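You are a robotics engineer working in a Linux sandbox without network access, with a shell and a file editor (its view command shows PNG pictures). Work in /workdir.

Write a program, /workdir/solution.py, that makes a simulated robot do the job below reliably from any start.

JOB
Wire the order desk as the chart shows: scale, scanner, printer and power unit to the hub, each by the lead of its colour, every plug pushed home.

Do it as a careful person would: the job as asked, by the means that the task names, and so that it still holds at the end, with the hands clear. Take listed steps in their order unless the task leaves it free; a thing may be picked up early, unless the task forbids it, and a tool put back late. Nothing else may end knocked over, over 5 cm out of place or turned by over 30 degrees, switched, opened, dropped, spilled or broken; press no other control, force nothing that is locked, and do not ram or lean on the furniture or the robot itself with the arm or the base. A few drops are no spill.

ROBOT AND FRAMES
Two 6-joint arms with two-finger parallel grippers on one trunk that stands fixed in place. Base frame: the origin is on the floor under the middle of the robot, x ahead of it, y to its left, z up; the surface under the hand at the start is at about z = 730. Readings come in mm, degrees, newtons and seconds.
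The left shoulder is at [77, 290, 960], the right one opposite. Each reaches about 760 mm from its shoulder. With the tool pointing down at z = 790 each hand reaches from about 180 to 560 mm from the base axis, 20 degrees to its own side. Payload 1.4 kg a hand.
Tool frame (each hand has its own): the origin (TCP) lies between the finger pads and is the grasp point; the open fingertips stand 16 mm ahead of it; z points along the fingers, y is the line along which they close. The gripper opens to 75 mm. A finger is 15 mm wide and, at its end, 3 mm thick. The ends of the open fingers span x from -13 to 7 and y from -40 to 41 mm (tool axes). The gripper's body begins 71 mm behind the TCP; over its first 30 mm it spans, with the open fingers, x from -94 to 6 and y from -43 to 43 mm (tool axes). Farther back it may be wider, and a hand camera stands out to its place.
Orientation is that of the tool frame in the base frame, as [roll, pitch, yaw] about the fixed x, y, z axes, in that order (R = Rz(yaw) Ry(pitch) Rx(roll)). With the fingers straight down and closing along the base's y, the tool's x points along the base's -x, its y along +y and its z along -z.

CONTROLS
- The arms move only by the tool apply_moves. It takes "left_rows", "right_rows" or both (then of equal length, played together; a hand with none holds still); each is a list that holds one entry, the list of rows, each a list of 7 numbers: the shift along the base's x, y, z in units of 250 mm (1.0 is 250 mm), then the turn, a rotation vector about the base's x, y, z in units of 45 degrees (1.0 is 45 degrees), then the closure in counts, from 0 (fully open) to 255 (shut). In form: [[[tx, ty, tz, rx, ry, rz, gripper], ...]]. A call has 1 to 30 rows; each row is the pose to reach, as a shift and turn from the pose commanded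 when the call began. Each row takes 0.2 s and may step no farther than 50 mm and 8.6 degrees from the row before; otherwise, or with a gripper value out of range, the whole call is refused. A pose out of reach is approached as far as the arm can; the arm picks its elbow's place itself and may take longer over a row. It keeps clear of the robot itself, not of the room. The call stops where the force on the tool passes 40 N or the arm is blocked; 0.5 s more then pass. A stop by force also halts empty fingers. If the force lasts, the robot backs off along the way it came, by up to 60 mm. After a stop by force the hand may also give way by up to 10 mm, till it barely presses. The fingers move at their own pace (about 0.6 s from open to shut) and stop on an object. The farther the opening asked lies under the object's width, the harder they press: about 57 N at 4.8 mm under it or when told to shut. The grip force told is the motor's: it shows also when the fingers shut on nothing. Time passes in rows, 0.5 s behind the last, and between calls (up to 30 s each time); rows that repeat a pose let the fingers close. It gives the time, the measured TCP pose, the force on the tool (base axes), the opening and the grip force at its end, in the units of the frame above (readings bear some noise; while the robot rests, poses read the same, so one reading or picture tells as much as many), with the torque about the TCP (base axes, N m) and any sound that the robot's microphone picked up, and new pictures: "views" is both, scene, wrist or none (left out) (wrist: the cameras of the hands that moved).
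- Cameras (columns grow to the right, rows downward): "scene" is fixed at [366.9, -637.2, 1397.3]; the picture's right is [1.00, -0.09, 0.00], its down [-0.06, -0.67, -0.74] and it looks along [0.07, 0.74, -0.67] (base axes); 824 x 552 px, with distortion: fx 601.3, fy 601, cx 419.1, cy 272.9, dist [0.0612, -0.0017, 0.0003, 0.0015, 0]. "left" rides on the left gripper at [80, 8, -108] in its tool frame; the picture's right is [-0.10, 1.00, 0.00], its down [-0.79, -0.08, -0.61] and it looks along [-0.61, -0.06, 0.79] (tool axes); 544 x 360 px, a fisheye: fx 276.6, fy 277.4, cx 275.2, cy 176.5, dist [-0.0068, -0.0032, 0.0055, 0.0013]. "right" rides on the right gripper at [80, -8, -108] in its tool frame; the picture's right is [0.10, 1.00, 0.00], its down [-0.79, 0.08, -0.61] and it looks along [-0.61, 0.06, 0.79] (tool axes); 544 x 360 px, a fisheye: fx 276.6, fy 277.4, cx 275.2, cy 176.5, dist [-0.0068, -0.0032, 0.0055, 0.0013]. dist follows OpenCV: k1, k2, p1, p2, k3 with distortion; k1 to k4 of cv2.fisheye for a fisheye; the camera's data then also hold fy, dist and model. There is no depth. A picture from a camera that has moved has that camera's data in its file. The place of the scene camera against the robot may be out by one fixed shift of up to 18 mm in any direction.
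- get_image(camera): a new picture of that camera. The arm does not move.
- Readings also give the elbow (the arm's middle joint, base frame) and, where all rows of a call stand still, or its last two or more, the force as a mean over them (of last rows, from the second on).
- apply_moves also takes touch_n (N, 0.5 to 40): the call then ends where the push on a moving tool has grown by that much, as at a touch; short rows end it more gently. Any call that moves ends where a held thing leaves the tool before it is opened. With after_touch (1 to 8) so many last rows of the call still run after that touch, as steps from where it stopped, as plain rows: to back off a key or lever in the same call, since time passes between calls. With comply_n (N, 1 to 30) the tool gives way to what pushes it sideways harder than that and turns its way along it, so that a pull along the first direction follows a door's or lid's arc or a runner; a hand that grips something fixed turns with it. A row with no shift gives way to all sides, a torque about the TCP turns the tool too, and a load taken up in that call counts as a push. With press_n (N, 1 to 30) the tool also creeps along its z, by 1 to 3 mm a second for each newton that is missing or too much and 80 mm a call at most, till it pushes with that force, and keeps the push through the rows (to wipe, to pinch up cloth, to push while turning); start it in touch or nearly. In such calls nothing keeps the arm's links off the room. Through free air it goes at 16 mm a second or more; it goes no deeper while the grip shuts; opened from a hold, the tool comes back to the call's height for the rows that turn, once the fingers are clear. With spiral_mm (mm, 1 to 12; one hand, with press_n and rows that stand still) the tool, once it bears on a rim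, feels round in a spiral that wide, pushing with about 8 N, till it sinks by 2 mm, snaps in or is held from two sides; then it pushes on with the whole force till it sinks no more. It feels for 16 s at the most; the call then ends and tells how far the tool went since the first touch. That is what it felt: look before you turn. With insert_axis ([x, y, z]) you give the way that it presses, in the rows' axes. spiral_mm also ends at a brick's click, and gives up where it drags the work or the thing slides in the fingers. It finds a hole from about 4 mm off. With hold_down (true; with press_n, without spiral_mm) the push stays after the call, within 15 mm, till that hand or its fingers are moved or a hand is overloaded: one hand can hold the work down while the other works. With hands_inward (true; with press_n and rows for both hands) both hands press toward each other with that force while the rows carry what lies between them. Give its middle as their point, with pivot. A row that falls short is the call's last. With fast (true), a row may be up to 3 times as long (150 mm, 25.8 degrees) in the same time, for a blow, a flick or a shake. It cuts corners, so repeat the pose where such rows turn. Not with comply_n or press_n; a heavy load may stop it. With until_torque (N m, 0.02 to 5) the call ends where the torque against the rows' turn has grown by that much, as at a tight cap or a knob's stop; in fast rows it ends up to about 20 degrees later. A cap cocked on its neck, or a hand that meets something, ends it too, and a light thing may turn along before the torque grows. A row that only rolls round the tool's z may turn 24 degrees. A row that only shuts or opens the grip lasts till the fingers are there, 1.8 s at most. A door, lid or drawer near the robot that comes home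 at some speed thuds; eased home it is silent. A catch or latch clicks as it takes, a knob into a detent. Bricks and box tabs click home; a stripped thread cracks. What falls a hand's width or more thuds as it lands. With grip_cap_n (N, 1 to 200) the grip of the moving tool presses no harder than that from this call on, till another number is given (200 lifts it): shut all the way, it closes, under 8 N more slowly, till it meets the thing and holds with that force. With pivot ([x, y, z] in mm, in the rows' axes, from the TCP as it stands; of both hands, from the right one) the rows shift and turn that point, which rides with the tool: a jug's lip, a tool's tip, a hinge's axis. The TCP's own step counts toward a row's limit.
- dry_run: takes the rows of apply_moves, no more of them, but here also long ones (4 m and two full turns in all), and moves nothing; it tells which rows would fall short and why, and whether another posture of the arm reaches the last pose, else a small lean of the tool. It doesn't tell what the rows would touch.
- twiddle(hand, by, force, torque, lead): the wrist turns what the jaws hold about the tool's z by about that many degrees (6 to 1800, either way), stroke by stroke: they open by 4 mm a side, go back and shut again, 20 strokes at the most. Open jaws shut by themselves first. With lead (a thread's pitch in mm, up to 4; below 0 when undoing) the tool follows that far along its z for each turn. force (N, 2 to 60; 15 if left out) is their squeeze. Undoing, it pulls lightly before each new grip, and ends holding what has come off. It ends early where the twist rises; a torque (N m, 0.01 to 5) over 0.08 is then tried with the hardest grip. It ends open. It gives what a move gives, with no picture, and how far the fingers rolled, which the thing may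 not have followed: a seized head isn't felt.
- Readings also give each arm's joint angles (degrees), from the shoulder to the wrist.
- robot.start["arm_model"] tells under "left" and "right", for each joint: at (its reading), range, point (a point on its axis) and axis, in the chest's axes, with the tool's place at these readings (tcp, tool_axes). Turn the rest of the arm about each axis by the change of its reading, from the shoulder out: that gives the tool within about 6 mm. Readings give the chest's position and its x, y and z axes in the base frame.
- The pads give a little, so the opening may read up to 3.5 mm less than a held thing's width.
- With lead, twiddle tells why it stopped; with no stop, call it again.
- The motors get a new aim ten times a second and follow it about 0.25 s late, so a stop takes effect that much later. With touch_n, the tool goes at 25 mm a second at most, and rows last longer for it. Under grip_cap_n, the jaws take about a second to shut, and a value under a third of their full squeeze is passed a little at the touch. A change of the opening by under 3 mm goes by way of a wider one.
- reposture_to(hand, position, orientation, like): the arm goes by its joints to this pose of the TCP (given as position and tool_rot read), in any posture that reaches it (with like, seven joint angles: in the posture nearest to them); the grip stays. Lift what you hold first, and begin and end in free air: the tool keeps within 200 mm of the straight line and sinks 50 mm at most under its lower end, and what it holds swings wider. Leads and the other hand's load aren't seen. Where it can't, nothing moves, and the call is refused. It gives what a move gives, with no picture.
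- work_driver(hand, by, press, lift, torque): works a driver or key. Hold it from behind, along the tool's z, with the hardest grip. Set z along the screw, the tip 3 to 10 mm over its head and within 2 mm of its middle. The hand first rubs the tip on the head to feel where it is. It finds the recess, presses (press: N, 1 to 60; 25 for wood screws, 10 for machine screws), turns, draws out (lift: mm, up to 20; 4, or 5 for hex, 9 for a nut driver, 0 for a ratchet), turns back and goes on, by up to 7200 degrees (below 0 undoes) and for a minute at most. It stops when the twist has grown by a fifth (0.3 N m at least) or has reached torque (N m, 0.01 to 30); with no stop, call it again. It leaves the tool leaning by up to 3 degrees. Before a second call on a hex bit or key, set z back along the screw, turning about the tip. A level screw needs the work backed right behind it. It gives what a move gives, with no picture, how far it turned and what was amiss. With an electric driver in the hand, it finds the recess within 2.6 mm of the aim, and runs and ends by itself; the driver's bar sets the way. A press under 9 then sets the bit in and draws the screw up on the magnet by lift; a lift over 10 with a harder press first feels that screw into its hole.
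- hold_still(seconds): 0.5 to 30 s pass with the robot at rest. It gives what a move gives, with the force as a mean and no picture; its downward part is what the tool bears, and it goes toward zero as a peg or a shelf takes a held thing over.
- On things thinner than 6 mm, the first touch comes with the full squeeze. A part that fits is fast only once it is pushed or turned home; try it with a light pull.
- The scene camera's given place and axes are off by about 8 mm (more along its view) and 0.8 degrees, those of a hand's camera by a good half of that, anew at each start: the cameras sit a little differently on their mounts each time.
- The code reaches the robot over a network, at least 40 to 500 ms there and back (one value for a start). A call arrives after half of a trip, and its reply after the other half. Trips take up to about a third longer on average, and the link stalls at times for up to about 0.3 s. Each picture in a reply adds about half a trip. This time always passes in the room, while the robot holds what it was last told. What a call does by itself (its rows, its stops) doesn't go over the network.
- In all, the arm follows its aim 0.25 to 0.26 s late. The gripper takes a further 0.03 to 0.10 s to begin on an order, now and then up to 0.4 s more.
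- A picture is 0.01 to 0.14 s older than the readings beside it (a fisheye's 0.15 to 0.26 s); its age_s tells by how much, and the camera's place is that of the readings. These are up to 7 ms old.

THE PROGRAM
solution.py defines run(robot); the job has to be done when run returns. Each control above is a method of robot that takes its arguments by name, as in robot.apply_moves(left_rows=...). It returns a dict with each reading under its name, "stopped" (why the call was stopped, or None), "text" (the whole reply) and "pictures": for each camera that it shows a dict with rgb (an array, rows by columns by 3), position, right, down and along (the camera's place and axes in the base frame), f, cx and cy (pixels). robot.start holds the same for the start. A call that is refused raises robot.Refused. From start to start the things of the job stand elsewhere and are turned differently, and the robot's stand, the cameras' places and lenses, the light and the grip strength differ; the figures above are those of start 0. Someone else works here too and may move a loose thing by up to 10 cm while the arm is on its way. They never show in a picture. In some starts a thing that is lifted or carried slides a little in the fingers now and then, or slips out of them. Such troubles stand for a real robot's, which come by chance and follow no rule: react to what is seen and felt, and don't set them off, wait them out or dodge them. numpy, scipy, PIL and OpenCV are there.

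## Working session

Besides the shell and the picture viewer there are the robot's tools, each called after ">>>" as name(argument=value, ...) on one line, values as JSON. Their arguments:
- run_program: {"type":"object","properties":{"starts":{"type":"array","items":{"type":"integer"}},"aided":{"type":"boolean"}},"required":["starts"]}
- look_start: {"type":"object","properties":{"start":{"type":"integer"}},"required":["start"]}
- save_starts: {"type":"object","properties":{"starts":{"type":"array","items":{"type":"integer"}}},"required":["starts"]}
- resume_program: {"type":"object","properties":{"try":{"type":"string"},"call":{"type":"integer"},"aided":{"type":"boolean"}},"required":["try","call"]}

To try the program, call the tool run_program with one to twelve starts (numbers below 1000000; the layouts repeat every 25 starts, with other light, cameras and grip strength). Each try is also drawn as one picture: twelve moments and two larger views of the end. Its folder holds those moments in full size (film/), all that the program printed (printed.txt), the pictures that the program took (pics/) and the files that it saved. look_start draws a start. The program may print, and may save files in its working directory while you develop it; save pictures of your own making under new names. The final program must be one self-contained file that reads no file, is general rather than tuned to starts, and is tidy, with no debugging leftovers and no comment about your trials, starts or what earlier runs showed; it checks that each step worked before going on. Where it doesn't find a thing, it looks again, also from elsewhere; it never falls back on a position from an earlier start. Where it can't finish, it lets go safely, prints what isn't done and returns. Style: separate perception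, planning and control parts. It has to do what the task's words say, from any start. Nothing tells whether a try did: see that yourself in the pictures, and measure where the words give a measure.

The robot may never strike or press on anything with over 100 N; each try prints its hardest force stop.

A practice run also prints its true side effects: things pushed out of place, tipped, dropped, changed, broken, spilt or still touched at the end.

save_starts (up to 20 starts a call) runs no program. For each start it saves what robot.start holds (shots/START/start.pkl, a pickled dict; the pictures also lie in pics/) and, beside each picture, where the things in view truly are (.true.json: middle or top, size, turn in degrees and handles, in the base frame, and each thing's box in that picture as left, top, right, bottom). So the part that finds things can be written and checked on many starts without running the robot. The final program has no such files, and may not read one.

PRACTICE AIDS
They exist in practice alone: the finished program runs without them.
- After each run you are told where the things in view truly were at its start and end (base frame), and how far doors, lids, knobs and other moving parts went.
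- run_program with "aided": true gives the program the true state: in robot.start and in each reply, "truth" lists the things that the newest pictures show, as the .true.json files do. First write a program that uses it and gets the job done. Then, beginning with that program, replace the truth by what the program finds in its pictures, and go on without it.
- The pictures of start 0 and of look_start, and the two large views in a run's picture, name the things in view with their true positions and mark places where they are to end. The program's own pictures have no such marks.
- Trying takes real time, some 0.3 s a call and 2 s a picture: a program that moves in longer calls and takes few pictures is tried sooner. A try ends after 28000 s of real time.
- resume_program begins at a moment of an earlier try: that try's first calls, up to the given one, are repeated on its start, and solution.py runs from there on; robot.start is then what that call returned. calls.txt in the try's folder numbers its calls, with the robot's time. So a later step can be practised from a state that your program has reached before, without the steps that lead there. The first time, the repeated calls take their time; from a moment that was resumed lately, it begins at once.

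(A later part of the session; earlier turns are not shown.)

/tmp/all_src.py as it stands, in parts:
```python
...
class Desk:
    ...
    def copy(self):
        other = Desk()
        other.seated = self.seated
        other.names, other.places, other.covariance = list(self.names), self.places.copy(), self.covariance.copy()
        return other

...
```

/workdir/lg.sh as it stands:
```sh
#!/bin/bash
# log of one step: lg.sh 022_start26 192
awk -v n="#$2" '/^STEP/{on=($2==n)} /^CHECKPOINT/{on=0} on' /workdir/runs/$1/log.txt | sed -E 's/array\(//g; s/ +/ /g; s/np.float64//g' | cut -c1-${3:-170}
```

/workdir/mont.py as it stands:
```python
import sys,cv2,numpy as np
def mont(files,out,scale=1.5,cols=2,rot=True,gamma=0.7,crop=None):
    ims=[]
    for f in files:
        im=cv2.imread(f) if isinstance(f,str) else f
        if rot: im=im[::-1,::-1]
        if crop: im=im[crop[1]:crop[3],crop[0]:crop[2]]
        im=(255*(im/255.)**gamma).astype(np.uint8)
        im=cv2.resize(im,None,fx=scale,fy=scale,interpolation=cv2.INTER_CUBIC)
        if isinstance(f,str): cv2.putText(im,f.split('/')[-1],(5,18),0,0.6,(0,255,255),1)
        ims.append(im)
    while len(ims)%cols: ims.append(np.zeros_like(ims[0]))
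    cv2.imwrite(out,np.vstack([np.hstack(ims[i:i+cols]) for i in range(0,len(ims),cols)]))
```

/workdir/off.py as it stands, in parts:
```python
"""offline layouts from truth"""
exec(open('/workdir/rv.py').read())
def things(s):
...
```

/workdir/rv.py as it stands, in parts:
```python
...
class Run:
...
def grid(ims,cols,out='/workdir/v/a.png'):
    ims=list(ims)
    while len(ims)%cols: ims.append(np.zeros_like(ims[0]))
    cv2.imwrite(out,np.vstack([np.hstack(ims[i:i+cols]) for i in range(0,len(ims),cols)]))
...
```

```bash
cd /workdir && cat src/g_plugs.py src/h_find.py; sed -n 40,80p rv.py
```

```text
# ======================================================================================
# Perception: plugs
# ======================================================================================

def contrast(view, colour):
    """A picture in which a lead of this colour is brighter than anything round it."""
    tints(view)
    r, g, b = np.moveaxis(view.balanced, -1, 0)
    mixes = {"red": lambda: r - (g + b) / 2, "yellow": lambda: (r + g) / 2 - b,
             "blue": lambda: b - r, "white": lambda: np.minimum(np.minimum(r, g), b)}
    return np.ascontiguousarray(mixes[colour](), np.float32)


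def crossed(view, colour):
    """The pixels in and next to things of the other bright colours, where this colour's edges cannot be seen."""
    others = np.max([tint for other, tint in tints(view).items() if other not in (colour, "white")], axis=0)
    return cv2.dilate((others > 0.25).astype(np.uint8), np.ones((5, 5), np.uint8)) > 0


def outline(view, shape, pose, count=56):
    """Points of the body's silhouette: (points in the plug's frame, their pixels, outward normals)."""
    pixels = view.pixel(pose.out(shape.body))
    ring = cv2.convexHull(pixels.astype(np.float32), returnPoints=False).ravel()
    ring = np.r_[ring, ring[0]]
    run = np.r_[0, np.cumsum(np.linalg.norm(np.diff(pixels[ring], axis=0), axis=1))]
    at = (np.arange(count) + 0.5) * run[-1] / count
    points = np.stack([np.interp(at, run, axis) for axis in shape.body[ring].T], 1)
    ahead, behind = (np.stack([np.interp((at + d) % run[-1], run, axis) for axis in pixels[ring].T], 1) for d in (1, -1))
    normals = unit(ahead - behind)[:, ::-1] * [1, -1]
    pixels = view.pixel(pose.out(points))
    normals *= np.sign(((pixels - pixels.mean(0)) * normals).sum())
    boot = cv2.convexHull(view.pixel(pose.out(np.vstack([shape.boot, shape.tail]))).astype(np.float32))
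    free = np.array([cv2.pointPolygonTest(boot, (float(x), float(y)), True) < -1.5 for x, y in pixels + normals])
    return points[free], pixels[free], normals[free]


def find_edges(view, image, blind, shape, pose, reach):
    """Where the silhouette is seen: (points in the plug's frame, seen pixels, normals), and the share seen."""
    points, pixels, normals = outline(view, shape, pose)
    usable = view.lens.holds(pixels, reach + 2) & (sample(blind, pixels[None])[0] == 0)
    points, pixels, normals = points[usable], pixels[usable], normals[usable]
    if len(points) < 8:
        return None, 0.0
    steps = np.arange(-reach - 2, reach + 2.01, 0.25)
    along = normals[:, ::-1] * [1, -1]
    profiles = sum(sample(image, pixels[:, None] + normals[:, None] * steps[:, None] + along[:, None] * side)
                   for side in (-1, 0, 1)) / 3
    fall = -ndimage.gaussian_filter1d(profiles, 3.0, axis=1, order=1)[:, 7:-7] * 4
    steps = steps[7:-7]
    best = np.argmax(fall * np.exp(-0.5 * (steps / (1.2 * reach)) ** 2), axis=1)
    rows = np.arange(len(best))
    for _ in range(4):
        best = np.clip(best, 1, len(steps) - 2)
        best += np.argmax(np.stack([fall[rows, best + d] for d in (-1, 0, 1)]), 0) - 1
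    inner = (best > 0) & (best < len(steps) - 1)
    best = np.clip(best, 1, len(steps) - 2)
    before, peak, after = (fall[rows, best + d] for d in (-1, 0, 1))
    offsets = steps[best] + 0.125 * np.clip((after - before) / np.maximum(2 * peak - before - after, 1e-9), -1, 1)
    strong = inner & (peak > max(0.12 * np.percentile(peak, 75), 0.02))
    return (points[strong], (pixels + normals * offsets[:, None])[strong], normals[strong]), len(points)


def fit_plug(view, colour, shape, guess, doubt, reaches, held=False):
    """Fits a plug's pose to its silhouette in a picture.

    `doubt` is the spread of the guess in the plug's own axes: three turns about the middle of its
    body, three shifts. Blur may swell the silhouette a little. Returns the pose and the share of
    the silhouette that agrees with it.
    """
    middle = np.array([-shape.length * (0.63 if held else 0.5), 0, 0])
    image = contrast(view, colour)
    blind = ((view.hidden & (not held)) | crossed(view, colour)).astype(np.float32)
    information = np.diag(1 / np.r_[doubt, 0.4 if held else 0.1] ** 2)
    x, share = np.zeros(7), 0.0

    def posed(x):
        return guess @ Pose().nudged(x[:6], middle)

    def misses(x):
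        points, pixels, normals = edges
        return (((view.pixel(posed(x).out(points)) - pixels) * normals).sum(1)[:, None] + x[6]) / 0.5

    for reach in reaches:
        edges, count = find_edges(view, image, blind, shape, posed(x), reach)
        if edges is None or not len(edges[0]):
            return guess, 0.0
        x, _ = least_squares(misses, x, information, np.zeros(7), 4, 0.7 * reach)
        share = (np.abs(misses(x)) < 1.6).sum() / count
    return posed(x), float(share)


@dataclass(eq=False)
class Plug:
    """A plug as seen: `score` tells how well (0 to 1), `grain` how finely (mm to the pixel)."""
    colour: str
    shape: Shape
    pose: Pose
    score: float = 1.0
    grain: float = 0.0

    @property
    def middle(self):
        return self.pose.out([-self.shape.length / 2, 0, 0])


def lying(shape, middle, yaw):
    """Pose of a plug that lies on the desk with the middle of its body over a point."""
    R = heading(yaw)
    return Pose(R, np.array([middle[0], middle[1], DESK_Z + shape.height / 2 + 0.4]) + R[:, 0] * shape.length / 2)


def draw_boxes(canvas, view, boxes):
    """Fills what convex things (given by their corners) hide of a picture."""
    for corners in boxes:
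        inner = np.linspace(0, 1, 5)[:, None, None, None]
        points = view.camera.into((corners[:, None] * inner + corners[None] * (1 - inner)).reshape(-1, 3))
        points = points[points[:, 2] > 0.25 * np.linalg.norm(points, axis=1)]
        if len(points) > 3:
            fill_hull(canvas, view.lens.pixel(points))


def covers(view, desk):
    """For each colour, how much of each pixel its lead covers; and which pixels show the bare desk or leads."""
    blocked = view.hidden.astype(np.uint8)
    draw_boxes(blocked, view, desk.boxes())
    rays = view.lens.rays @ view.camera.R.T
    ground = view.camera.p + rays * ((DESK_Z - view.camera.p[2]) / np.minimum(rays[..., 2], -1e-3))[..., None]
    local = desk.pose("bank").into(ground)
    clear = (blocked == 0) & (local[..., 0] > -300) & (local[..., 0] < 90) & (np.abs(local[..., 1] - 30) < 480)
    found, coloured = {}, np.zeros_like(clear)
    for colour in ("red", "yellow", "blue"):
        tinted = (cv2.GaussianBlur(tints(view)[colour], (0, 0), 0.8) > 0.17) & clear
        strength = contrast(view, colour)
        full = cv2.dilate(cv2.GaussianBlur(strength, (0, 0), 1.0), np.ones((9, 9)))
        found[colour] = np.clip((strength / np.maximum(full, 0.25) - 0.2) / 0.45, 0, 1) * tinted
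        coloured |= tinted
    pale = cv2.GaussianBlur(contrast(view, "white"), (0, 0), 0.6)
    bare = clear & ~ndimage.binary_dilation(coloured, iterations=3) & (pale > 0.5)
    for _ in range(3):
        plain = cv2.GaussianBlur(pale * bare, (0, 0), 12) / (cv2.GaussianBlur(bare.astype(np.float32), (0, 0), 12) + 1e-4)
        strength = pale / np.maximum(plain, 0.5) - 1
        bare &= ~ndimage.binary_dilation(strength > 0.15, iterations=2)
    full = cv2.dilate(strength * clear, np.ones((9, 9)))
    found["white"] = np.clip((strength / np.maximum(full, 0.4) - 0.2) / 0.4, 0, 1) * (clear & ~coloured)
    for port in filter(desk.knows, desk.seated):
        mask = np.zeros_like(blocked)
        fill_hull(mask, view.pixel(desk.socket(port).out(port.shape.body * [1.1, 1.3, 1.3])))
        found[port.colour][mask > 0] = 0
    return {colour: cover.astype(np.float32) for colour, cover in found.items()}, clear


def from_above(view, image, low, size, grain=1.0, z=DESK_Z + 5.0):
    """A picture laid out on a level: rows run along x, columns along y, from the corner `low`."""
    x, y = np.meshgrid(*(low[k] + grain * np.arange(size[k]) for k in (0, 1)), indexing="ij")
    return sample(image, view.pixel(np.stack([x, y, np.full_like(x, z)], -1)))


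def plug_stencil(shape, yaw, ray, half=36):
    """Weights that score a lying plug's look from above along a ray: its parts count for, their surround against."""
    pose = lying(shape, (0, 0), yaw)
    parts = []
    for points in (shape.body, np.vstack([shape.boot, shape.tail]), shape.tail * [-1, 1, 1] - [shape.length, 0, 0]):
        points = pose.out(points)
        flat = points[:, :2] + ray[:2] * ((DESK_Z + 5.0 - points[:, 2]) / ray[2])[:, None]
        canvas = np.zeros((2 * half + 1,) * 2, np.uint8)
        fill_hull(canvas, flat[:, ::-1] + half)
        parts.append(canvas)
    body, tail, nose = parts
    disc = cv2.getStructuringElement(cv2.MORPH_ELLIPSE, (9, 9))
    surround = cv2.dilate(body, disc) & ~body & ~cv2.dilate(tail, disc[2:7, 2:7]) & 1
    tail = tail & ~body & 1
    return sum(weight * part.astype(np.float32) / max(int(part.sum()), 1)
               for weight, part in ((0.8, body), (0.2, tail), (-0.8, surround), (-0.2, nose)))


def trails(view, cover, shape, pose):
    """How plainly a lead leaves a plug at its rear and not at its tip: 1 if so, -1 if the other way round."""
    angles, radii = np.meshgrid(np.radians(np.arange(-44, 45, 2)), (33, 37, 41, 45))
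    fan = np.stack([radii * np.cos(angles), radii * np.sin(angles), np.full(radii.shape, 2.0 - shape.height / 2)], -1)
    rear, tip = (sample(cover, view.pixel(pose.out(fan * [way, 1, 1] - [shape.length / 2, 0, 0]))).max(1).mean() for way in (-1, 1))
    return rear - tip


def find_plugs(view, cover, colour, shapes):
    """The lying plugs of one colour in a picture. For each place, every shape that may lie there."""
    low = view.camera.p[:2] - 400
    top = from_above(view, cover, low, (800, 800))
    thick = cv2.GaussianBlur(top, (0, 0), 4.0)
    peaks = np.argwhere((thick == cv2.dilate(thick, np.ones((25, 25)))) & (thick > 0.5))
    top = np.pad(top, 48)
    plugs, tried = [], []
    for row, column in peaks[np.argsort(-thick[tuple(peaks.T)])]:
        spot = np.array([low[0] + row, low[1] + column, DESK_Z + 5.0])
        ray = spot - view.camera.p
        grain = ray @ ray / -ray[2] / view.lens.f[0]
        if grain > 2.3 or len(tried) > 7 or any(np.linalg.norm(other - spot) < 10 for other in tried):
            continue
        tried.append(spot)
        window = top[row:row + 97, column:column + 97]
        for shape in shapes:
            def match(yaw):
                scores = cv2.matchTemplate(window, plug_stencil(shape, yaw, ray), cv2.TM_CCORR)
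                return scores.max(), yaw, np.unravel_index(np.argmax(scores), scores.shape)

            coarse = sorted(map(match, range(-180, 180, 15)), reverse=True)
            other_way = next(entry for entry in coarse if abs(wrap(entry[1] - coarse[0][1])) > 120)
            fits = []
            for _, yaw, _ in (coarse[0], other_way):
                score, yaw, at = max(map(match, range(yaw - 9, yaw + 10, 3)))
                if score > 0.4:
                    pose = lying(shape, spot[:2] + at - 12, yaw)
                    pose, share = fit_plug(view, colour, shape, pose, (3, 1.5, 6, 5, 4, 0.3), (6, 4, 2) if grain < 1.5 else (4, 2))
                    score = 0.5 * (score + share) + 0.1 * (trails(view, cover, shape, pose) - 1)
                    fits.append(Plug(colour, shape, pose, score - 0.06 * (pose.R[0, 0] < -0.3), grain))
            plugs += sorted(fits, key=lambda plug: plug.score)[-1:]
    return [plug for plug in plugs if plug.score > 0.55]


def refound(view, plug, doubt):
    """A lying plug as a new picture shows it, within about `doubt` mm of where it was; or None."""
    pose, share = fit_plug(view, plug.colour, plug.shape, plug.pose, (2, 1, 2 * doubt, doubt, doubt, 0.3), (2 + 2 * doubt, 3, 2))
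    return replace(plug, pose=pose, score=share) if share > 0.65 else None


def filled(view, desk, port):
    """Whether a picture shows a plug in a port's socket; None where it cannot tell."""
    socket = desk.socket(port)
    eye = socket.into(view.camera.p)
    if not view.located or view.good.get(port.device, 0) < 2 or np.linalg.norm(eye) > 340 or abs(eye[1]) > -0.9 * eye[0]:
        return None
    reach = min(14.0, -11 * eye[0] / max(eye[2], 1.0))
    body = [(x, y, port.shape.height / 2 - 1) for x in np.linspace(-reach, -3, 5) for y in (-2.5, 0, 2.5)]
    pixels = view.pixel(socket.out(body + [(0, y, z) for y in (-14, 14) for z in (2, 5)]))
    if not view.lens.holds(pixels, 3).all() or sample(ndimage.binary_dilation(view.hidden, iterations=3) * 1.0, pixels[None]).any():
        return None
    values = sample(contrast(view, port.colour), pixels[None])[0]
    excess = np.median(values[:len(body)]) - np.median(values[len(body):])
    return True if excess > 0.3 else False if excess < 0.2 else None


def find_seated(view, desk, port):
    """The plug in a port's socket, which may stand out of it, or None."""
    fits = [fit_plug(view, port.colour, port.shape, desk.socket(port) @ Pose(None, [-out, 0, 0]), (0.5, 1, 1, 3, 0.7, 0.7), (3, 2))
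            for out in (0, 4, 8)]
    pose, share = max(fits, key=lambda fit: fit[1])
    return Plug(port.colour, port.shape, pose, share) if share > 0.45 else None


class Sighting:
    """What one picture shows of the leads that lie on the desk."""

    def __init__(self, view, desk, colours=tuple(WIRING)):
        self.view = view
        self.covers, self.clear = covers(view, desk)
        self.plugs = []
        for colour in colours:
            shapes = {port.shape for port in PORTS if port.colour == colour and port not in desk.seated}
            self.plugs += find_plugs(view, self.covers[colour], colour, shapes) if shapes else []


def seen_again(view, desk, plug):
    """A lying plug as a closer picture shows it; None if it has gone, or turns out to be of another kind."""
    found = [other for other in Sighting(view, desk, [plug.colour]).plugs
             if np.linalg.norm(other.middle - plug.middle) < 30 and (other.score > 0.75 or other.pose.R[:, 0] @ plug.pose.R[:, 0] > 0.8)]
    tracked = refound(view, plug, 3.0)
    if tracked is not None:
        found.append(replace(tracked, score=0.85 * tracked.score))
    best = max(found, key=lambda other: other.score + 0.08 * (other.shape is plug.shape), default=None)
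    return best if best is not None and best.shape is plug.shape else None


def loose_plugs(sightings, ports):
    """The plugs for these ports, as {port: plug}. Of two like plugs the left one is for the left port."""
    chosen = {}
    for colour in WIRING:
        wanted = [port for port in ports if port.colour == colour]
        seen = [plug for sighting in sightings for plug in sighting.plugs if plug.colour == colour]
        options = [[None] + [plug for plug in seen if plug.shape is port.shape] for port in wanted]
        best, pick = 0.0, ()
        for plugs in itertools.product(*options):
            found = [plug for plug in plugs if plug is not None]
            if len(found) == 2 and np.linalg.norm(found[0].middle - found[1].middle) < 18:
                continue
            merit = sum(plug.score - 0.08 * plug.grain - 0.4 for plug in found)
            if merit > best:
                best, pick = merit, plugs
        if len(pick) == 2 and wanted[0].shape is wanted[1].shape and None not in pick:
            pick = sorted(pick, key=lambda plug: -plug.middle[1])
        chosen.update({port: plug for port, plug in zip(wanted, pick) if plug is not None})
    return chosen


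def lead_at(sightings, points, plug):
    """How much of a lead, other than this plug, lies at each of some points (0 to 1; 0.2 where unseen)."""
    amount = np.full(len(points), 0.2)
    for sighting in sorted(sightings, key=lambda sighting: -np.linalg.norm(sighting.view.camera.p - points[0])):
        view = sighting.view
        pixels = view.pixel(points)[None]
        own = np.zeros(view.hidden.shape, np.uint8)
        draw_plug(own, view, plug.shape, plug.pose)
        own = cv2.dilate(own, np.ones((5, 5), np.uint8))
        cover = sum(cover * (1 - own if colour == plug.colour else 1) for colour, cover in sighting.covers.items())
        seen = sample(sighting.clear.astype(np.float32), pixels)[0] > 0.9
        amount[seen] = np.minimum(sample(cover, pixels)[0], 1)[seen]
    return amount
    for (sh,P),col in zip(poses,((0,255,0),(255,0,255),(255,255,0))):
        for px in outline(v,sh,P)[1]: cv2.circle(im,tuple(np.round((px-a)*k).astype(int)),1,col,-1)
    im=im[::-1,::-1].copy();cv2.putText(im,text or str(v.n),(4,14),0,.45,(0,255,255),1);return im
def grid(ims,cols,out='/workdir/v/a.png'):
    ims=list(ims)
    while len(ims)%cols: ims.append(np.zeros_like(ims[0]))
    cv2.imwrite(out,np.vstack([np.hstack(ims[i:i+cols]) for i in range(0,len(ims),cols)]))
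def map_offset(r):
    """true frame -> map frame, from lying plugs seen at the hover (xy shift and yaw about the bank), using the last map"""
    A=[];B=[]
    for l in r.looks[::3]:
        if l['load'] or not l['located'] or l['gap']<45: continue
        v=r.view(l['n'])
        for p in true_plugs(l['truth']):
            if p.middle[2]>740 or not v.lens.holds(v.pixel(p.middle),25) or np.linalg.norm(p.middle-v.camera.p)>300 or p.colour=='white': continue
            P,s=fit_plug(v,p.colour,p.shape,p.pose,(2,1,2,4,4,.3),(6,3,2))
            if s>.9: A.append(p.middle);B.append(P.out([-p.shape.length/2,0,0]))
        if len(A)>30: break
    A=np.array(A);B=np.array(B);a=A.mean(0);b=B.mean(0);X=A-a;Y=B-b
    th=np.degrees(np.arctan2((X[:,0]*Y[:,1]-X[:,1]*Y[:,0]).sum(),(X[:,:2]*Y[:,:2]).sum()));R=heading(th)
    M=Pose(R,(b-R@a)*[1,1,0]);return M,(M.out(A)-B).std(0)
def held_truth(v,M):
    P=[p for p in true_plugs(v.l['truth']) if p.colour==v.load.colour and p.shape is v.load.shape]
    return min((M@p.pose for p in P),key=lambda Q:np.linalg.norm(Q.p-v.tool.p),default=None)
```

```bash
cd /workdir && ./lg.sh 024_start49 261; ./lg.sh 024_start49 295; grep -nE "^(PLUGS|SEATS| options)" runs/024_start49/log.txt | tail -24 | cut -c1-250; ls runs/024_start49/film
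```

```text
STEP #261 t=410 real=783 move b/hub left tilt 20 cost 8.9 [447. -69. 736.] yaw -49 SPOT [458. 76. 736.] cc (0.9, 3.9)
 #262 t=414 r 13 [310.0, -414.8, 866.2] F [-1.2, 0.4, -0.3] gap 74.6 
 #263 t=417 l 14 [441.4, -68.8, 786.9] F [-0.3, 0.3, 0.4] gap 26.8 
 look #264 l {'hub': 8, 'power': 7} [ 0.29 0.14 -0.17 0.83 4.65 -4.63]
 sight (0.75, [-3.67, 3.66, -0.1 ]), 'yaw -49.8 pitch -2.3 roll 3.3')
 #265 t=419 l 2 [444.2, -69.0, 768.3] F [-0.8, -0.7, 1.2] gap 26.8 
 #266 t=420 l 2 [445.8, -70.5, 763.8] F [-1.9, 1.9, 2.6] gap 26.8 
 look #267 l {'hub': 3, 'power': 7} [ 0.28 -0.13 -0.3 0.47 4.47 -4.5 ]
 closer (0.76, [ 4.2 , -0.52, 0. ]))
 #268 t=422 l 5 [449.9, -72.6, 757.1] F [-1.2, 2.3, 1.7] gap 26.8 
 #269 t=424 l 3 [450.2, -74.3, 755.4] F [0.7, 0.0, 2.2] gap 26.8 
 down [4.44 2.52 3.82] pitch -3.1
 #270 t=425 l 1 [452.0, -72.6, 755.3] F [1.4, -0.3, 1.7] gap 13.8 
 look #271 l {'hub': 2, 'power': 8} [ 0.36 -0.08 0.12 2.06 6.01 -4.67]
 taken gap 13.8 share 0.61 vs plan [-2.5 -0.2 -3.1] [-0.2 1.3 0.5] vs guess [ 2. -0.2 0.6] [-0.2 0.1 0.5]
 #272 t=427 l 3 [443.7, -67.3, 768.5] F [0.8, -1.4, -0.9] gap 13.8 
 #273 t=430 l 13 [468.7, 17.1, 795.8] F [0.5, -6.3, 0.1] gap 13.8 
 look #274 l {'hub': 26, 'power': 2, 'printer': 7} [-0.45 -0.45 -0.73 0.19 -1.95 -0.59]
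 #275 t=432 l 5 [449.7, 93.8, 754.2] F [1.7, -3.5, 3.9] gap 13.8 ['heard: pop']
 #276 t=434 l 3 [449.1, 93.8, 753.3] F [-1.1, -1.8, 8.1] gap 13.8 
 #277 t=435 l 1 [443.3, 98.6, 749.0] F [-1.1, -1.7, 6.5] gap 26.0 
 #278 t=437 l 5 [418.7, 117.1, 770.1] F [-0.2, -0.3, -1.3] gap 26.0 
STEP #295 t=468 real=904 press w/pow right tilt 42 cost 0.0 [520. -43. 770.] yaw -0 cc None
 #296 t=471 r 6 [495.5, -48.5, 815.0] F [0.1, -0.8, 0.3] gap 23.4 
 look #297 r {'hub': 28, 'power': 1, 'printer': 3} [-2.51 -0.6 -0.2 -3.8 0.48 3.87]
SETBACK the plug is not seen in its socket
339:PLUGS b/hub(447,-74|-12|0.93) b/pri(408,-247|-13|0.91) missing []
341: options p:b/hub:l42=3.4 m:b/pri:r35=4.1 p:b/pri:r42=4.6 m:b/hub:l35=5.7
361:PLUGS b/hub(445,-75|-12|0.93) b/pri(408,-246|-13|0.90) missing []
363: options m:b/pri:r35=4.1 p:b/pri:r42=4.4 p:b/hub:r42=5.2 m:b/hub:l35=6.1
390:PLUGS b/hub(446,-71|-33|0.93) b/pri(437,-132|9|0.93) missing []
392: options p:b/pri:r42=3.5 m:b/pri:l35=6.5 p:b/hub:r42=7.2 m:b/hub:l20=7.5 u:w/pow:r42=10.1
443:PLUGS b/hub(447,-68|-48|0.80) missing []
445: options m:b/hub:l20=8.9 p:b/hub:r42=9.1 u:w/pow:r42=9.7
472:PLUGS b/hub(433,93|23|0.92) missing []
496:PLUGS b/hub(431,94|22|0.93) missing []
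505:PLUGS b/hub(431,93|23|0.93) missing []
529:PLUGS b/hub(431,93|23|0.94) missing []
555:PLUGS b/hub(431,93|22|0.94) missing []
581:PLUGS b/hub(431,93|23|0.92) missing []
607:PLUGS b/hub(431,93|23|0.92) missing []
630:PLUGS b/hub(431,93|23|0.92) missing []
632: options p:b/hub:r42=3.3 m:b/hub:r35=6.6
655:PLUGS b/hub(428,76|19|0.93) missing []
657: options p:b/hub:l42=5.8 m:b/hub:r35=6.7
852:PLUGS  missing []
854:SEATS r/sca [ 1.2 -0.1  0.2] 1.00 | r/hub [-0.1 -0.8  0.7] 0.88
855:SEATS y/sca [ 0.6 -0.4 -0.1] 0.85
856:SEATS w/hub [0.9 0.2 0.2] 1.00 | b/hub [-2.   0.1  0.3] 1.00 | b/pri [ 0.6 -0.8 -0.1] 0.73
857:SEATS b/pri [0.1 0.5 0.2] 1.00
00_0s.png
01_37s.png
02_72s.png
03_95s.png
04_141s.png
05_198s.png
06_278s.png
07_384s.png
08_532s.png
09_624s.png
10_732s.png
11_845s.png
```

```bash
cd /workdir && cat > /tmp/show.py <<'E'
import sys
exec(open('/workdir/rv.py').read())
r=Run(sys.argv[1]);ims=[]
for n in sys.argv[2:]:
    n=int(n);n=min(r.by,key=lambda k:abs(k-n))
    im=cv2.imread(r.files[n])[::-1,::-1].copy();cv2.putText(im,str(n),(4,18),0,.6,(0,255,255),2);ims.append(im)
grid(ims,3 if len(ims)>4 else 2)
E
python /tmp/show.py 024_start49 260 264 274 279 280 297; sed -n 836,858p runs/024_start49/log.txt | cut -c1-150
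```

```text
   again [21.63  2.34 -6.15]
   relaxed [21.63  2.34 -6.15]
ENTERED left network [10.02  1.41 -0.63]
    #487 t=828 l 1 [519.6, 72.7, 778.2] F [0.3, -1.3, -0.3] gap 26.0 
    #488 t=830 l 5 [500.1, 75.8, 814.6] F [0.9, -0.5, -0.6] gap 26.0 
   look #489 l {'hub': 23, 'scanner': 11, 'power': 8, 'printer': 4} [ 0.37  0.21 -0.8  -1.83  2.3  -3.04]
SEAT b/hub [-2.9  0.3  0.8] 0.98
CHECKPOINT 489
    #490 t=832 l 7 [388.1, 207.3, 873.2] F [0.2, 0.3, -1.2] gap 74.6 
   look #491 l {'hub': 13, 'scanner': 8, 'power': 6, 'printer': 5, 'scale': 16} [-0.29 -0.46 -0.46 -3.01 -1.37 -0.62]
    #492 t=835 l 7 [384.8, 399.5, 871.4] F [-0.9, -0.2, -0.1] gap 74.6 
   look #493 l {'hub': 11, 'scanner': 2, 'scale': 19} [-1.03 -0.89 -0.69 -1.3  -1.21  1.84]
    #494 t=838 r 10 [387.4, 26.0, 867.5] F [-0.9, -1.0, -0.4] gap 74.9 
   look #495 r {'hub': 14, 'scanner': 10, 'printer': 7} [-1.79 -1.59  1.05 -0.2  -0.05  0.94]
    #496 t=841 r 7 [386.2, -161.2, 865.1] F [0.7, 0.4, -0.1] gap 74.9 
   look #497 r {'hub': 16, 'printer': 9} [-2.09 -0.69  1.01 -1.21 -0.51  2.45]
PLUGS  missing []
 map ['bank', 'scale', 'printer'] [[533.9, 97.8, -0.3], [553.4, 320.6, -11.7], [531.0, -109.1, -0.0]]
SEATS r/sca [ 1.2 -0.1  0.2] 1.00 | r/hub [-0.1 -0.8  0.7] 0.88
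SEATS y/sca [ 0.6 -0.4 -0.1] 0.85
SEATS w/hub [0.9 0.2 0.2] 1.00 | b/hub [-2.   0.1  0.3] 1.00 | b/pri [ 0.6 -0.8 -0.1] 0.73
SEATS b/pri [0.1 0.5 0.2] 1.00
END t=841 real=1728 {'snap': 8, 'pop': 1} []
```

View /workdir/v/a.png

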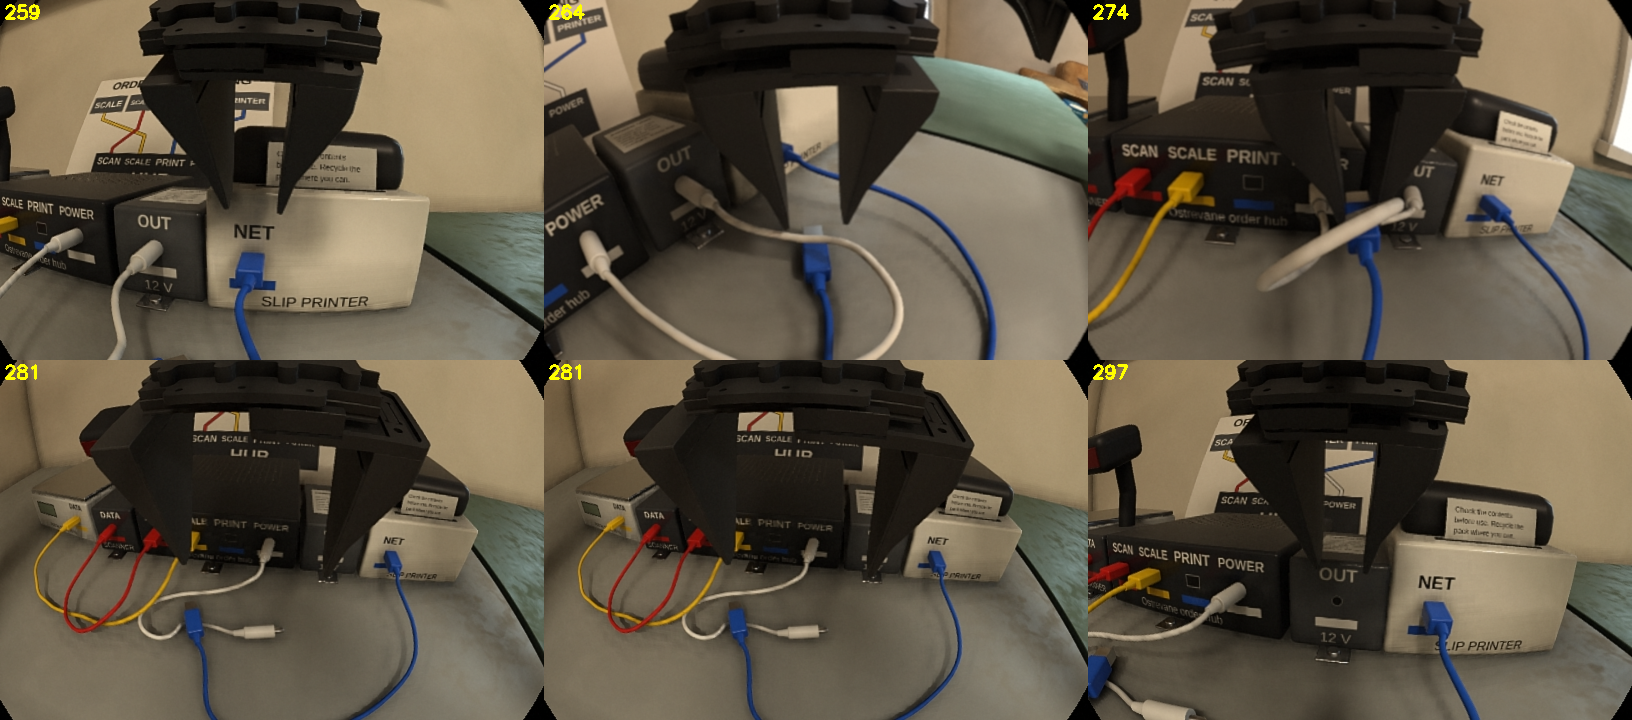

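```bash
cd /workdir && grep -nE "^(PLUGS| options)" runs/024_start45/log.txt | head -26 | cut -c1-230; python /tmp/show.py 024_start45 98 194 220 269 294 322 333 354 360
```

```text
15:PLUGS r/sca(440,14|-28|0.92) r/hub(405,-46|-28|0.94) w/hub(399,-123|27|0.91) w/pow(431,-187|26|0.90) y/sca(468,259|1|0.91) y/hub(471,82|1|0.91) b/hub(456,-244|-23|0.93) b/pri(383,-405|-24|0.90) missing []
17: options p:r/hub:l46=3.9 p:w/hub:r42=4.0 p:b/pri:r42=4.5 p:b/hub:r42=4.8 p:y/sca:l50=4.9 p:y/hub:r42=5.0 p:r/sca:l50=5.5 m:b/hub:r35=6.6 m:w/pow:r35=6.6 m:y/hub:l35=6.7
63:PLUGS r/sca(474,35|11|0.92) w/hub(400,-124|27|0.91) w/pow(432,-188|26|0.90) y/sca(466,258|1|0.90) y/hub(471,82|2|0.92) b/hub(456,-245|-24|0.93) b/pri(383,-405|-24|0.90) missing []
65: options p:r/sca:l50=3.0 p:y/hub:r42=3.4 p:w/hub:r42=3.5 p:b/pri:r42=4.1 p:b/hub:r42=4.5 p:y/sca:l50=4.5 m:b/hub:r35=6.1 m:b/pri:r20=6.2 m:y/hub:l35=6.2 m:y/sca:l35=6.2
112:PLUGS w/hub(400,-124|28|0.91) w/pow(432,-188|27|0.90) y/sca(467,259|1|0.92) y/hub(471,82|1|0.91) b/hub(456,-244|-24|0.93) b/pri(383,-405|-24|0.90) missing []
114: options p:w/hub:r42=3.6 p:y/hub:r42=3.7 p:b/pri:r42=4.2 p:b/hub:r42=4.5 m:b/hub:r35=6.2 m:y/sca:l35=6.3 m:b/pri:r20=6.3 m:w/pow:r35=6.4 m:y/hub:l35=6.5 m:w/hub:r35=6.5
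161:PLUGS w/pow(450,-226|-6|0.82) y/sca(467,259|1|0.92) y/hub(471,82|2|0.92) b/hub(457,-244|-25|0.93) b/pri(384,-405|-24|0.86) missing []
163: options p:y/hub:r42=2.6 p:b/pri:r42=3.0 m:b/pri:r20=5.1 m:y/sca:l35=5.2 m:y/hub:l35=5.4 p:y/sca:l50=7.2 p:b/hub:r42=8.8 m:b/hub:r20=10.2 m:w/pow:r35=13.7 p:w/pow:r42=14.4
223:PLUGS w/pow(451,-226|-7|0.82) y/sca(458,217|55|0.90) b/hub(457,-244|-25|0.93) b/pri(384,-405|-24|0.86) missing []
225: options p:y/sca:l50=1.9 p:b/pri:r42=3.1 m:b/pri:r20=5.2 m:y/sca:l35=5.6 p:b/hub:r42=8.8 m:b/hub:r20=10.2 m:w/pow:r35=13.5 p:w/pow:r42=14.3
279:PLUGS w/pow(451,-226|-7|0.82) b/hub(457,-244|-25|0.93) b/pri(384,-405|-24|0.86) missing []
281: options p:b/pri:r42=2.1 m:b/pri:r20=4.2 p:b/hub:r42=7.8 m:b/hub:r20=9.2 m:w/pow:r35=12.5 p:w/pow:r42=13.3
329:PLUGS w/pow(455,-227|-12|0.81) b/hub(458,-246|-33|0.93) missing []
331: options p:b/hub:r42=5.6 m:b/hub:r20=8.3 m:w/pow:r35=12.2 p:w/pow:r42=13.5
375:PLUGS w/pow(454,-157|-125|0.85) missing []
377: options u:r/hub:l46=8.6 u:w/hub:r42=9.0 u:b/hub:r42=9.9 m:w/pow:r-10=22.7
408:PLUGS r/hub(416,-90|-41|0.94) w/pow(454,-156|-124|0.86) missing []
410: options u:w/hub:r42=10.4 u:b/hub:r42=11.4 m:r/hub:l35=27.4 p:r/hub:l46=31.8
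445:PLUGS r/hub(416,-90|-41|0.94) w/hub(419,-188|57|0.70) w/pow(473,-201|-6|0.81) missing []
447: options p:r/hub:l46=5.1 m:r/hub:l20=6.5 p:w/pow:r42=6.6 m:w/pow:r20=9.1 m:w/hub:r35=10.5 p:w/hub:r50=17.7
489:PLUGS w/hub(419,-188|55|0.71) w/pow(473,-201|-6|0.81) missing []
491: options p:w/pow:r42=4.9 m:w/pow:r35=7.4 m:w/hub:r35=8.8 p:w/hub:r50=15.9
529:PLUGS w/hub(411,-195|71|0.75) w/pow(471,-233|-29|0.79) missing []
531: options m:w/pow:r35=10.2 p:w/pow:r42=10.2 m:w/hub:r35=10.7 p:w/hub:r42=24.1
549:PLUGS w/hub(411,-195|72|0.73) w/pow(471,-234|-28|0.79) missing []
551: options p:w/pow:r42=9.9 m:w/hub:r35=10.9 m:w/pow:r35=12.4 p:w/hub:r42=24.2
```

View /workdir/v/a.png

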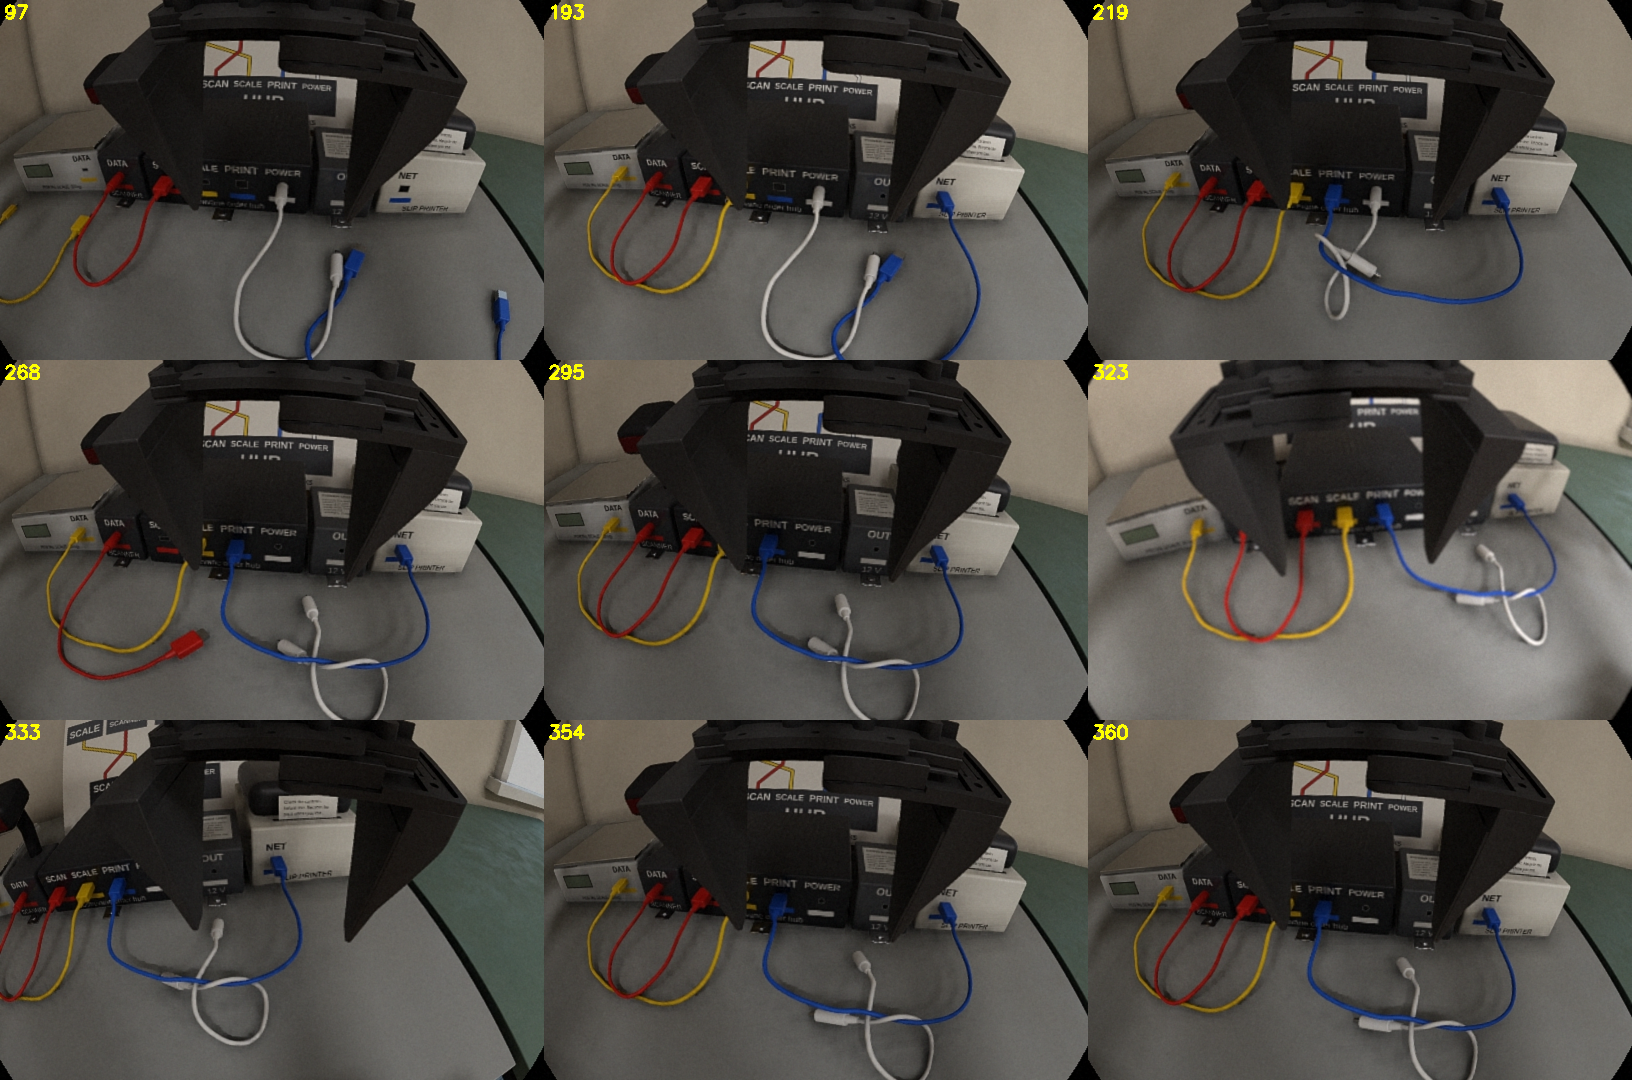

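```bash
cd /workdir && grep -nE "^(PLUGS| options)" runs/024_start48/log.txt | head -40 | cut -c1-210 | sed -E 's/\|0\.[0-9]+\)/)/g'; python /tmp/show.py 024_start48 8 10 40 64 154 182 342 364 473
```

```text
14:PLUGS r/sca(337,142|47) r/hub(411,80|35) w/hub(410,17|-29) w/pow(365,-39|-29) y/sca(416,395|2) y/hub(421,219|2) b/hub(406,-97|-7) b/pri(390,-273|-7) missing []
16: options p:r/hub:l46=6.6 p:w/hub:r42=6.6 p:y/sca:l42=6.9 m:b/hub:l35=7.3 m:y/hub:l35=7.7 p:w/pow:r42=8.1 m:w/pow:l35=8.4 p:b/pri:r42=8.4 m:w/hub:l35=8.4 m:r/sca:r35=8.5
64:PLUGS r/sca(348,194|55) w/hub(432,-2|-57) w/pow(367,-37|-50) y/sca(416,395|2) y/hub(422,219|2) b/hub(407,-98|-7) b/pri(390,-273|-7) missing []
66: options m:b/hub:l35=6.8 p:y/hub:l42=7.2 p:y/sca:l42=7.4 p:w/hub:l42=7.7 m:w/pow:l35=8.1 m:w/hub:l35=8.2 p:b/hub:l42=8.6 p:b/pri:r42=8.8 p:w/pow:r42=9.0 m:r/sca:r35=9.7
97:PLUGS r/sca(349,199|57) w/hub(431,-2|-57) w/pow(368,-37|-51) y/sca(416,395|2) y/hub(422,219|2) b/hub(355,55|6) b/pri(367,-212|-35) missing []
99: options p:b/pri:r42=3.8 p:y/hub:l42=4.0 p:y/sca:l42=4.4 p:w/pow:r42=5.2 m:y/hub:l35=6.6 m:y/sca:l35=6.6 p:r/sca:l50=6.8 m:b/pri:l35=7.3 m:w/pow:l35=7.3 p:w/hub:l42=7.5
144:PLUGS r/sca(349,199|57) w/hub(431,-2|-55) w/pow(367,-37|-51) y/sca(416,395|2) y/hub(422,219|2) b/hub(352,62|18) missing []
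146: options p:y/hub:l42=3.5 p:y/sca:l42=4.0 p:w/pow:r42=4.8 m:y/hub:l35=6.2 m:y/sca:l35=6.2 p:r/sca:l50=6.3 m:w/pow:l35=6.9 p:w/hub:l42=7.0 m:r/sca:r35=7.2 m:w/hub:l35=7.5
203:PLUGS r/sca(344,214|71) w/hub(431,-1|-56) w/pow(368,-37|-51) y/sca(409,356|51) b/hub(353,63|25) missing []
205: options p:y/sca:l42=4.4 p:w/pow:r42=5.6 m:y/sca:l35=7.3 m:w/pow:l35=7.8 p:w/hub:l42=7.9 m:w/hub:l35=8.4 m:r/sca:r35=11.1 p:b/hub:l42=11.8 p:r/sca:r50=12.6 m:b/hub:r35=12.8
252:PLUGS r/sca(344,215|71) w/hub(431,-1|-56) w/pow(368,-37|-51) b/hub(353,63|25) missing []
254: options p:w/pow:r42=5.5 m:w/pow:l35=7.7 p:w/hub:l42=7.8 m:r/sca:r35=7.8 m:w/hub:l35=8.2 p:b/hub:l42=11.7 m:b/hub:r35=12.7 p:r/sca:r50=inf
299:PLUGS r/sca(344,214|70) w/hub(471,12|-61) b/hub(395,30|19) missing []
301: options m:r/sca:r35=18.8 m:b/hub:r35=19.2 p:b/hub:l42=26.3 p:r/sca:r50=inf
324:PLUGS r/sca(345,187|80) w/hub(474,12|-66) b/hub(395,29|19) missing []
326: options m:b/hub:r35=19.7 m:r/sca:r35=25.7 p:b/hub:l42=26.9 p:r/sca:r50=inf
355:PLUGS r/sca(346,187|80) w/hub(474,12|-69) b/hub(355,-50|0) missing []
357: options m:b/hub:l35=21.8 p:b/hub:l42=26.4 m:r/sca:r35=28.3 p:r/sca:r50=inf
386:PLUGS r/sca(346,187|81) w/hub(474,12|-69) b/hub(357,-46|2) missing []
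388: options m:b/hub:r35=22.8 p:b/hub:l42=26.4 m:r/sca:r35=28.4 p:r/sca:r50=inf
417:PLUGS r/sca(346,187|81) w/hub(474,12|-68) b/hub(355,-48|1) missing []
419: options m:b/hub:l35=25.3 p:b/hub:l42=26.5 m:r/sca:r35=28.5 p:r/sca:r50=inf
448:PLUGS r/sca(346,187|81) w/hub(474,12|-69) b/hub(356,-50|0) missing []
450: options m:b/hub:r35=26.3 p:b/hub:l42=26.4 m:r/sca:r35=28.4 p:r/sca:r50=inf
478:PLUGS r/sca(346,187|81) w/hub(474,12|-67) b/hub(354,-52|0) missing []
480: options p:b/hub:l42=26.5 m:r/sca:r35=28.5 m:b/hub:l35=28.8 p:r/sca:r50=inf
538:PLUGS r/sca(346,187|81) w/hub(474,12|-69) missing []
540: options m:r/sca:r35=37.1 p:r/sca:r50=inf
569:PLUGS r/sca(414,167|27) w/hub(473,16|-67) missing []
571: options p:r/sca:l50=31.0 m:r/sca:l35=37.2
611:PLUGS r/sca(383,205|21) w/hub(474,39|-74) missing []
613: options m:r/sca:l20=44.3 p:r/sca:l50=49.1
642:PLUGS r/sca(419,191|12) w/hub(474,39|-74) missing []
644: options m:r/sca:l35=41.1 p:r/sca:l50=42.3
673:PLUGS r/sca(427,188|9) w/hub(474,39|-74) missing []
675: options p:r/sca:l50=42.2 m:r/sca:l35=43.6
721:PLUGS w/hub(474,39|-74) missing []
730:PLUGS w/hub(472,44|-62) missing []
735:PLUGS w/hub(463,53|-34) missing []
737: options u:y/hub:l42=7.0 u:b/hub:l42=7.7
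```

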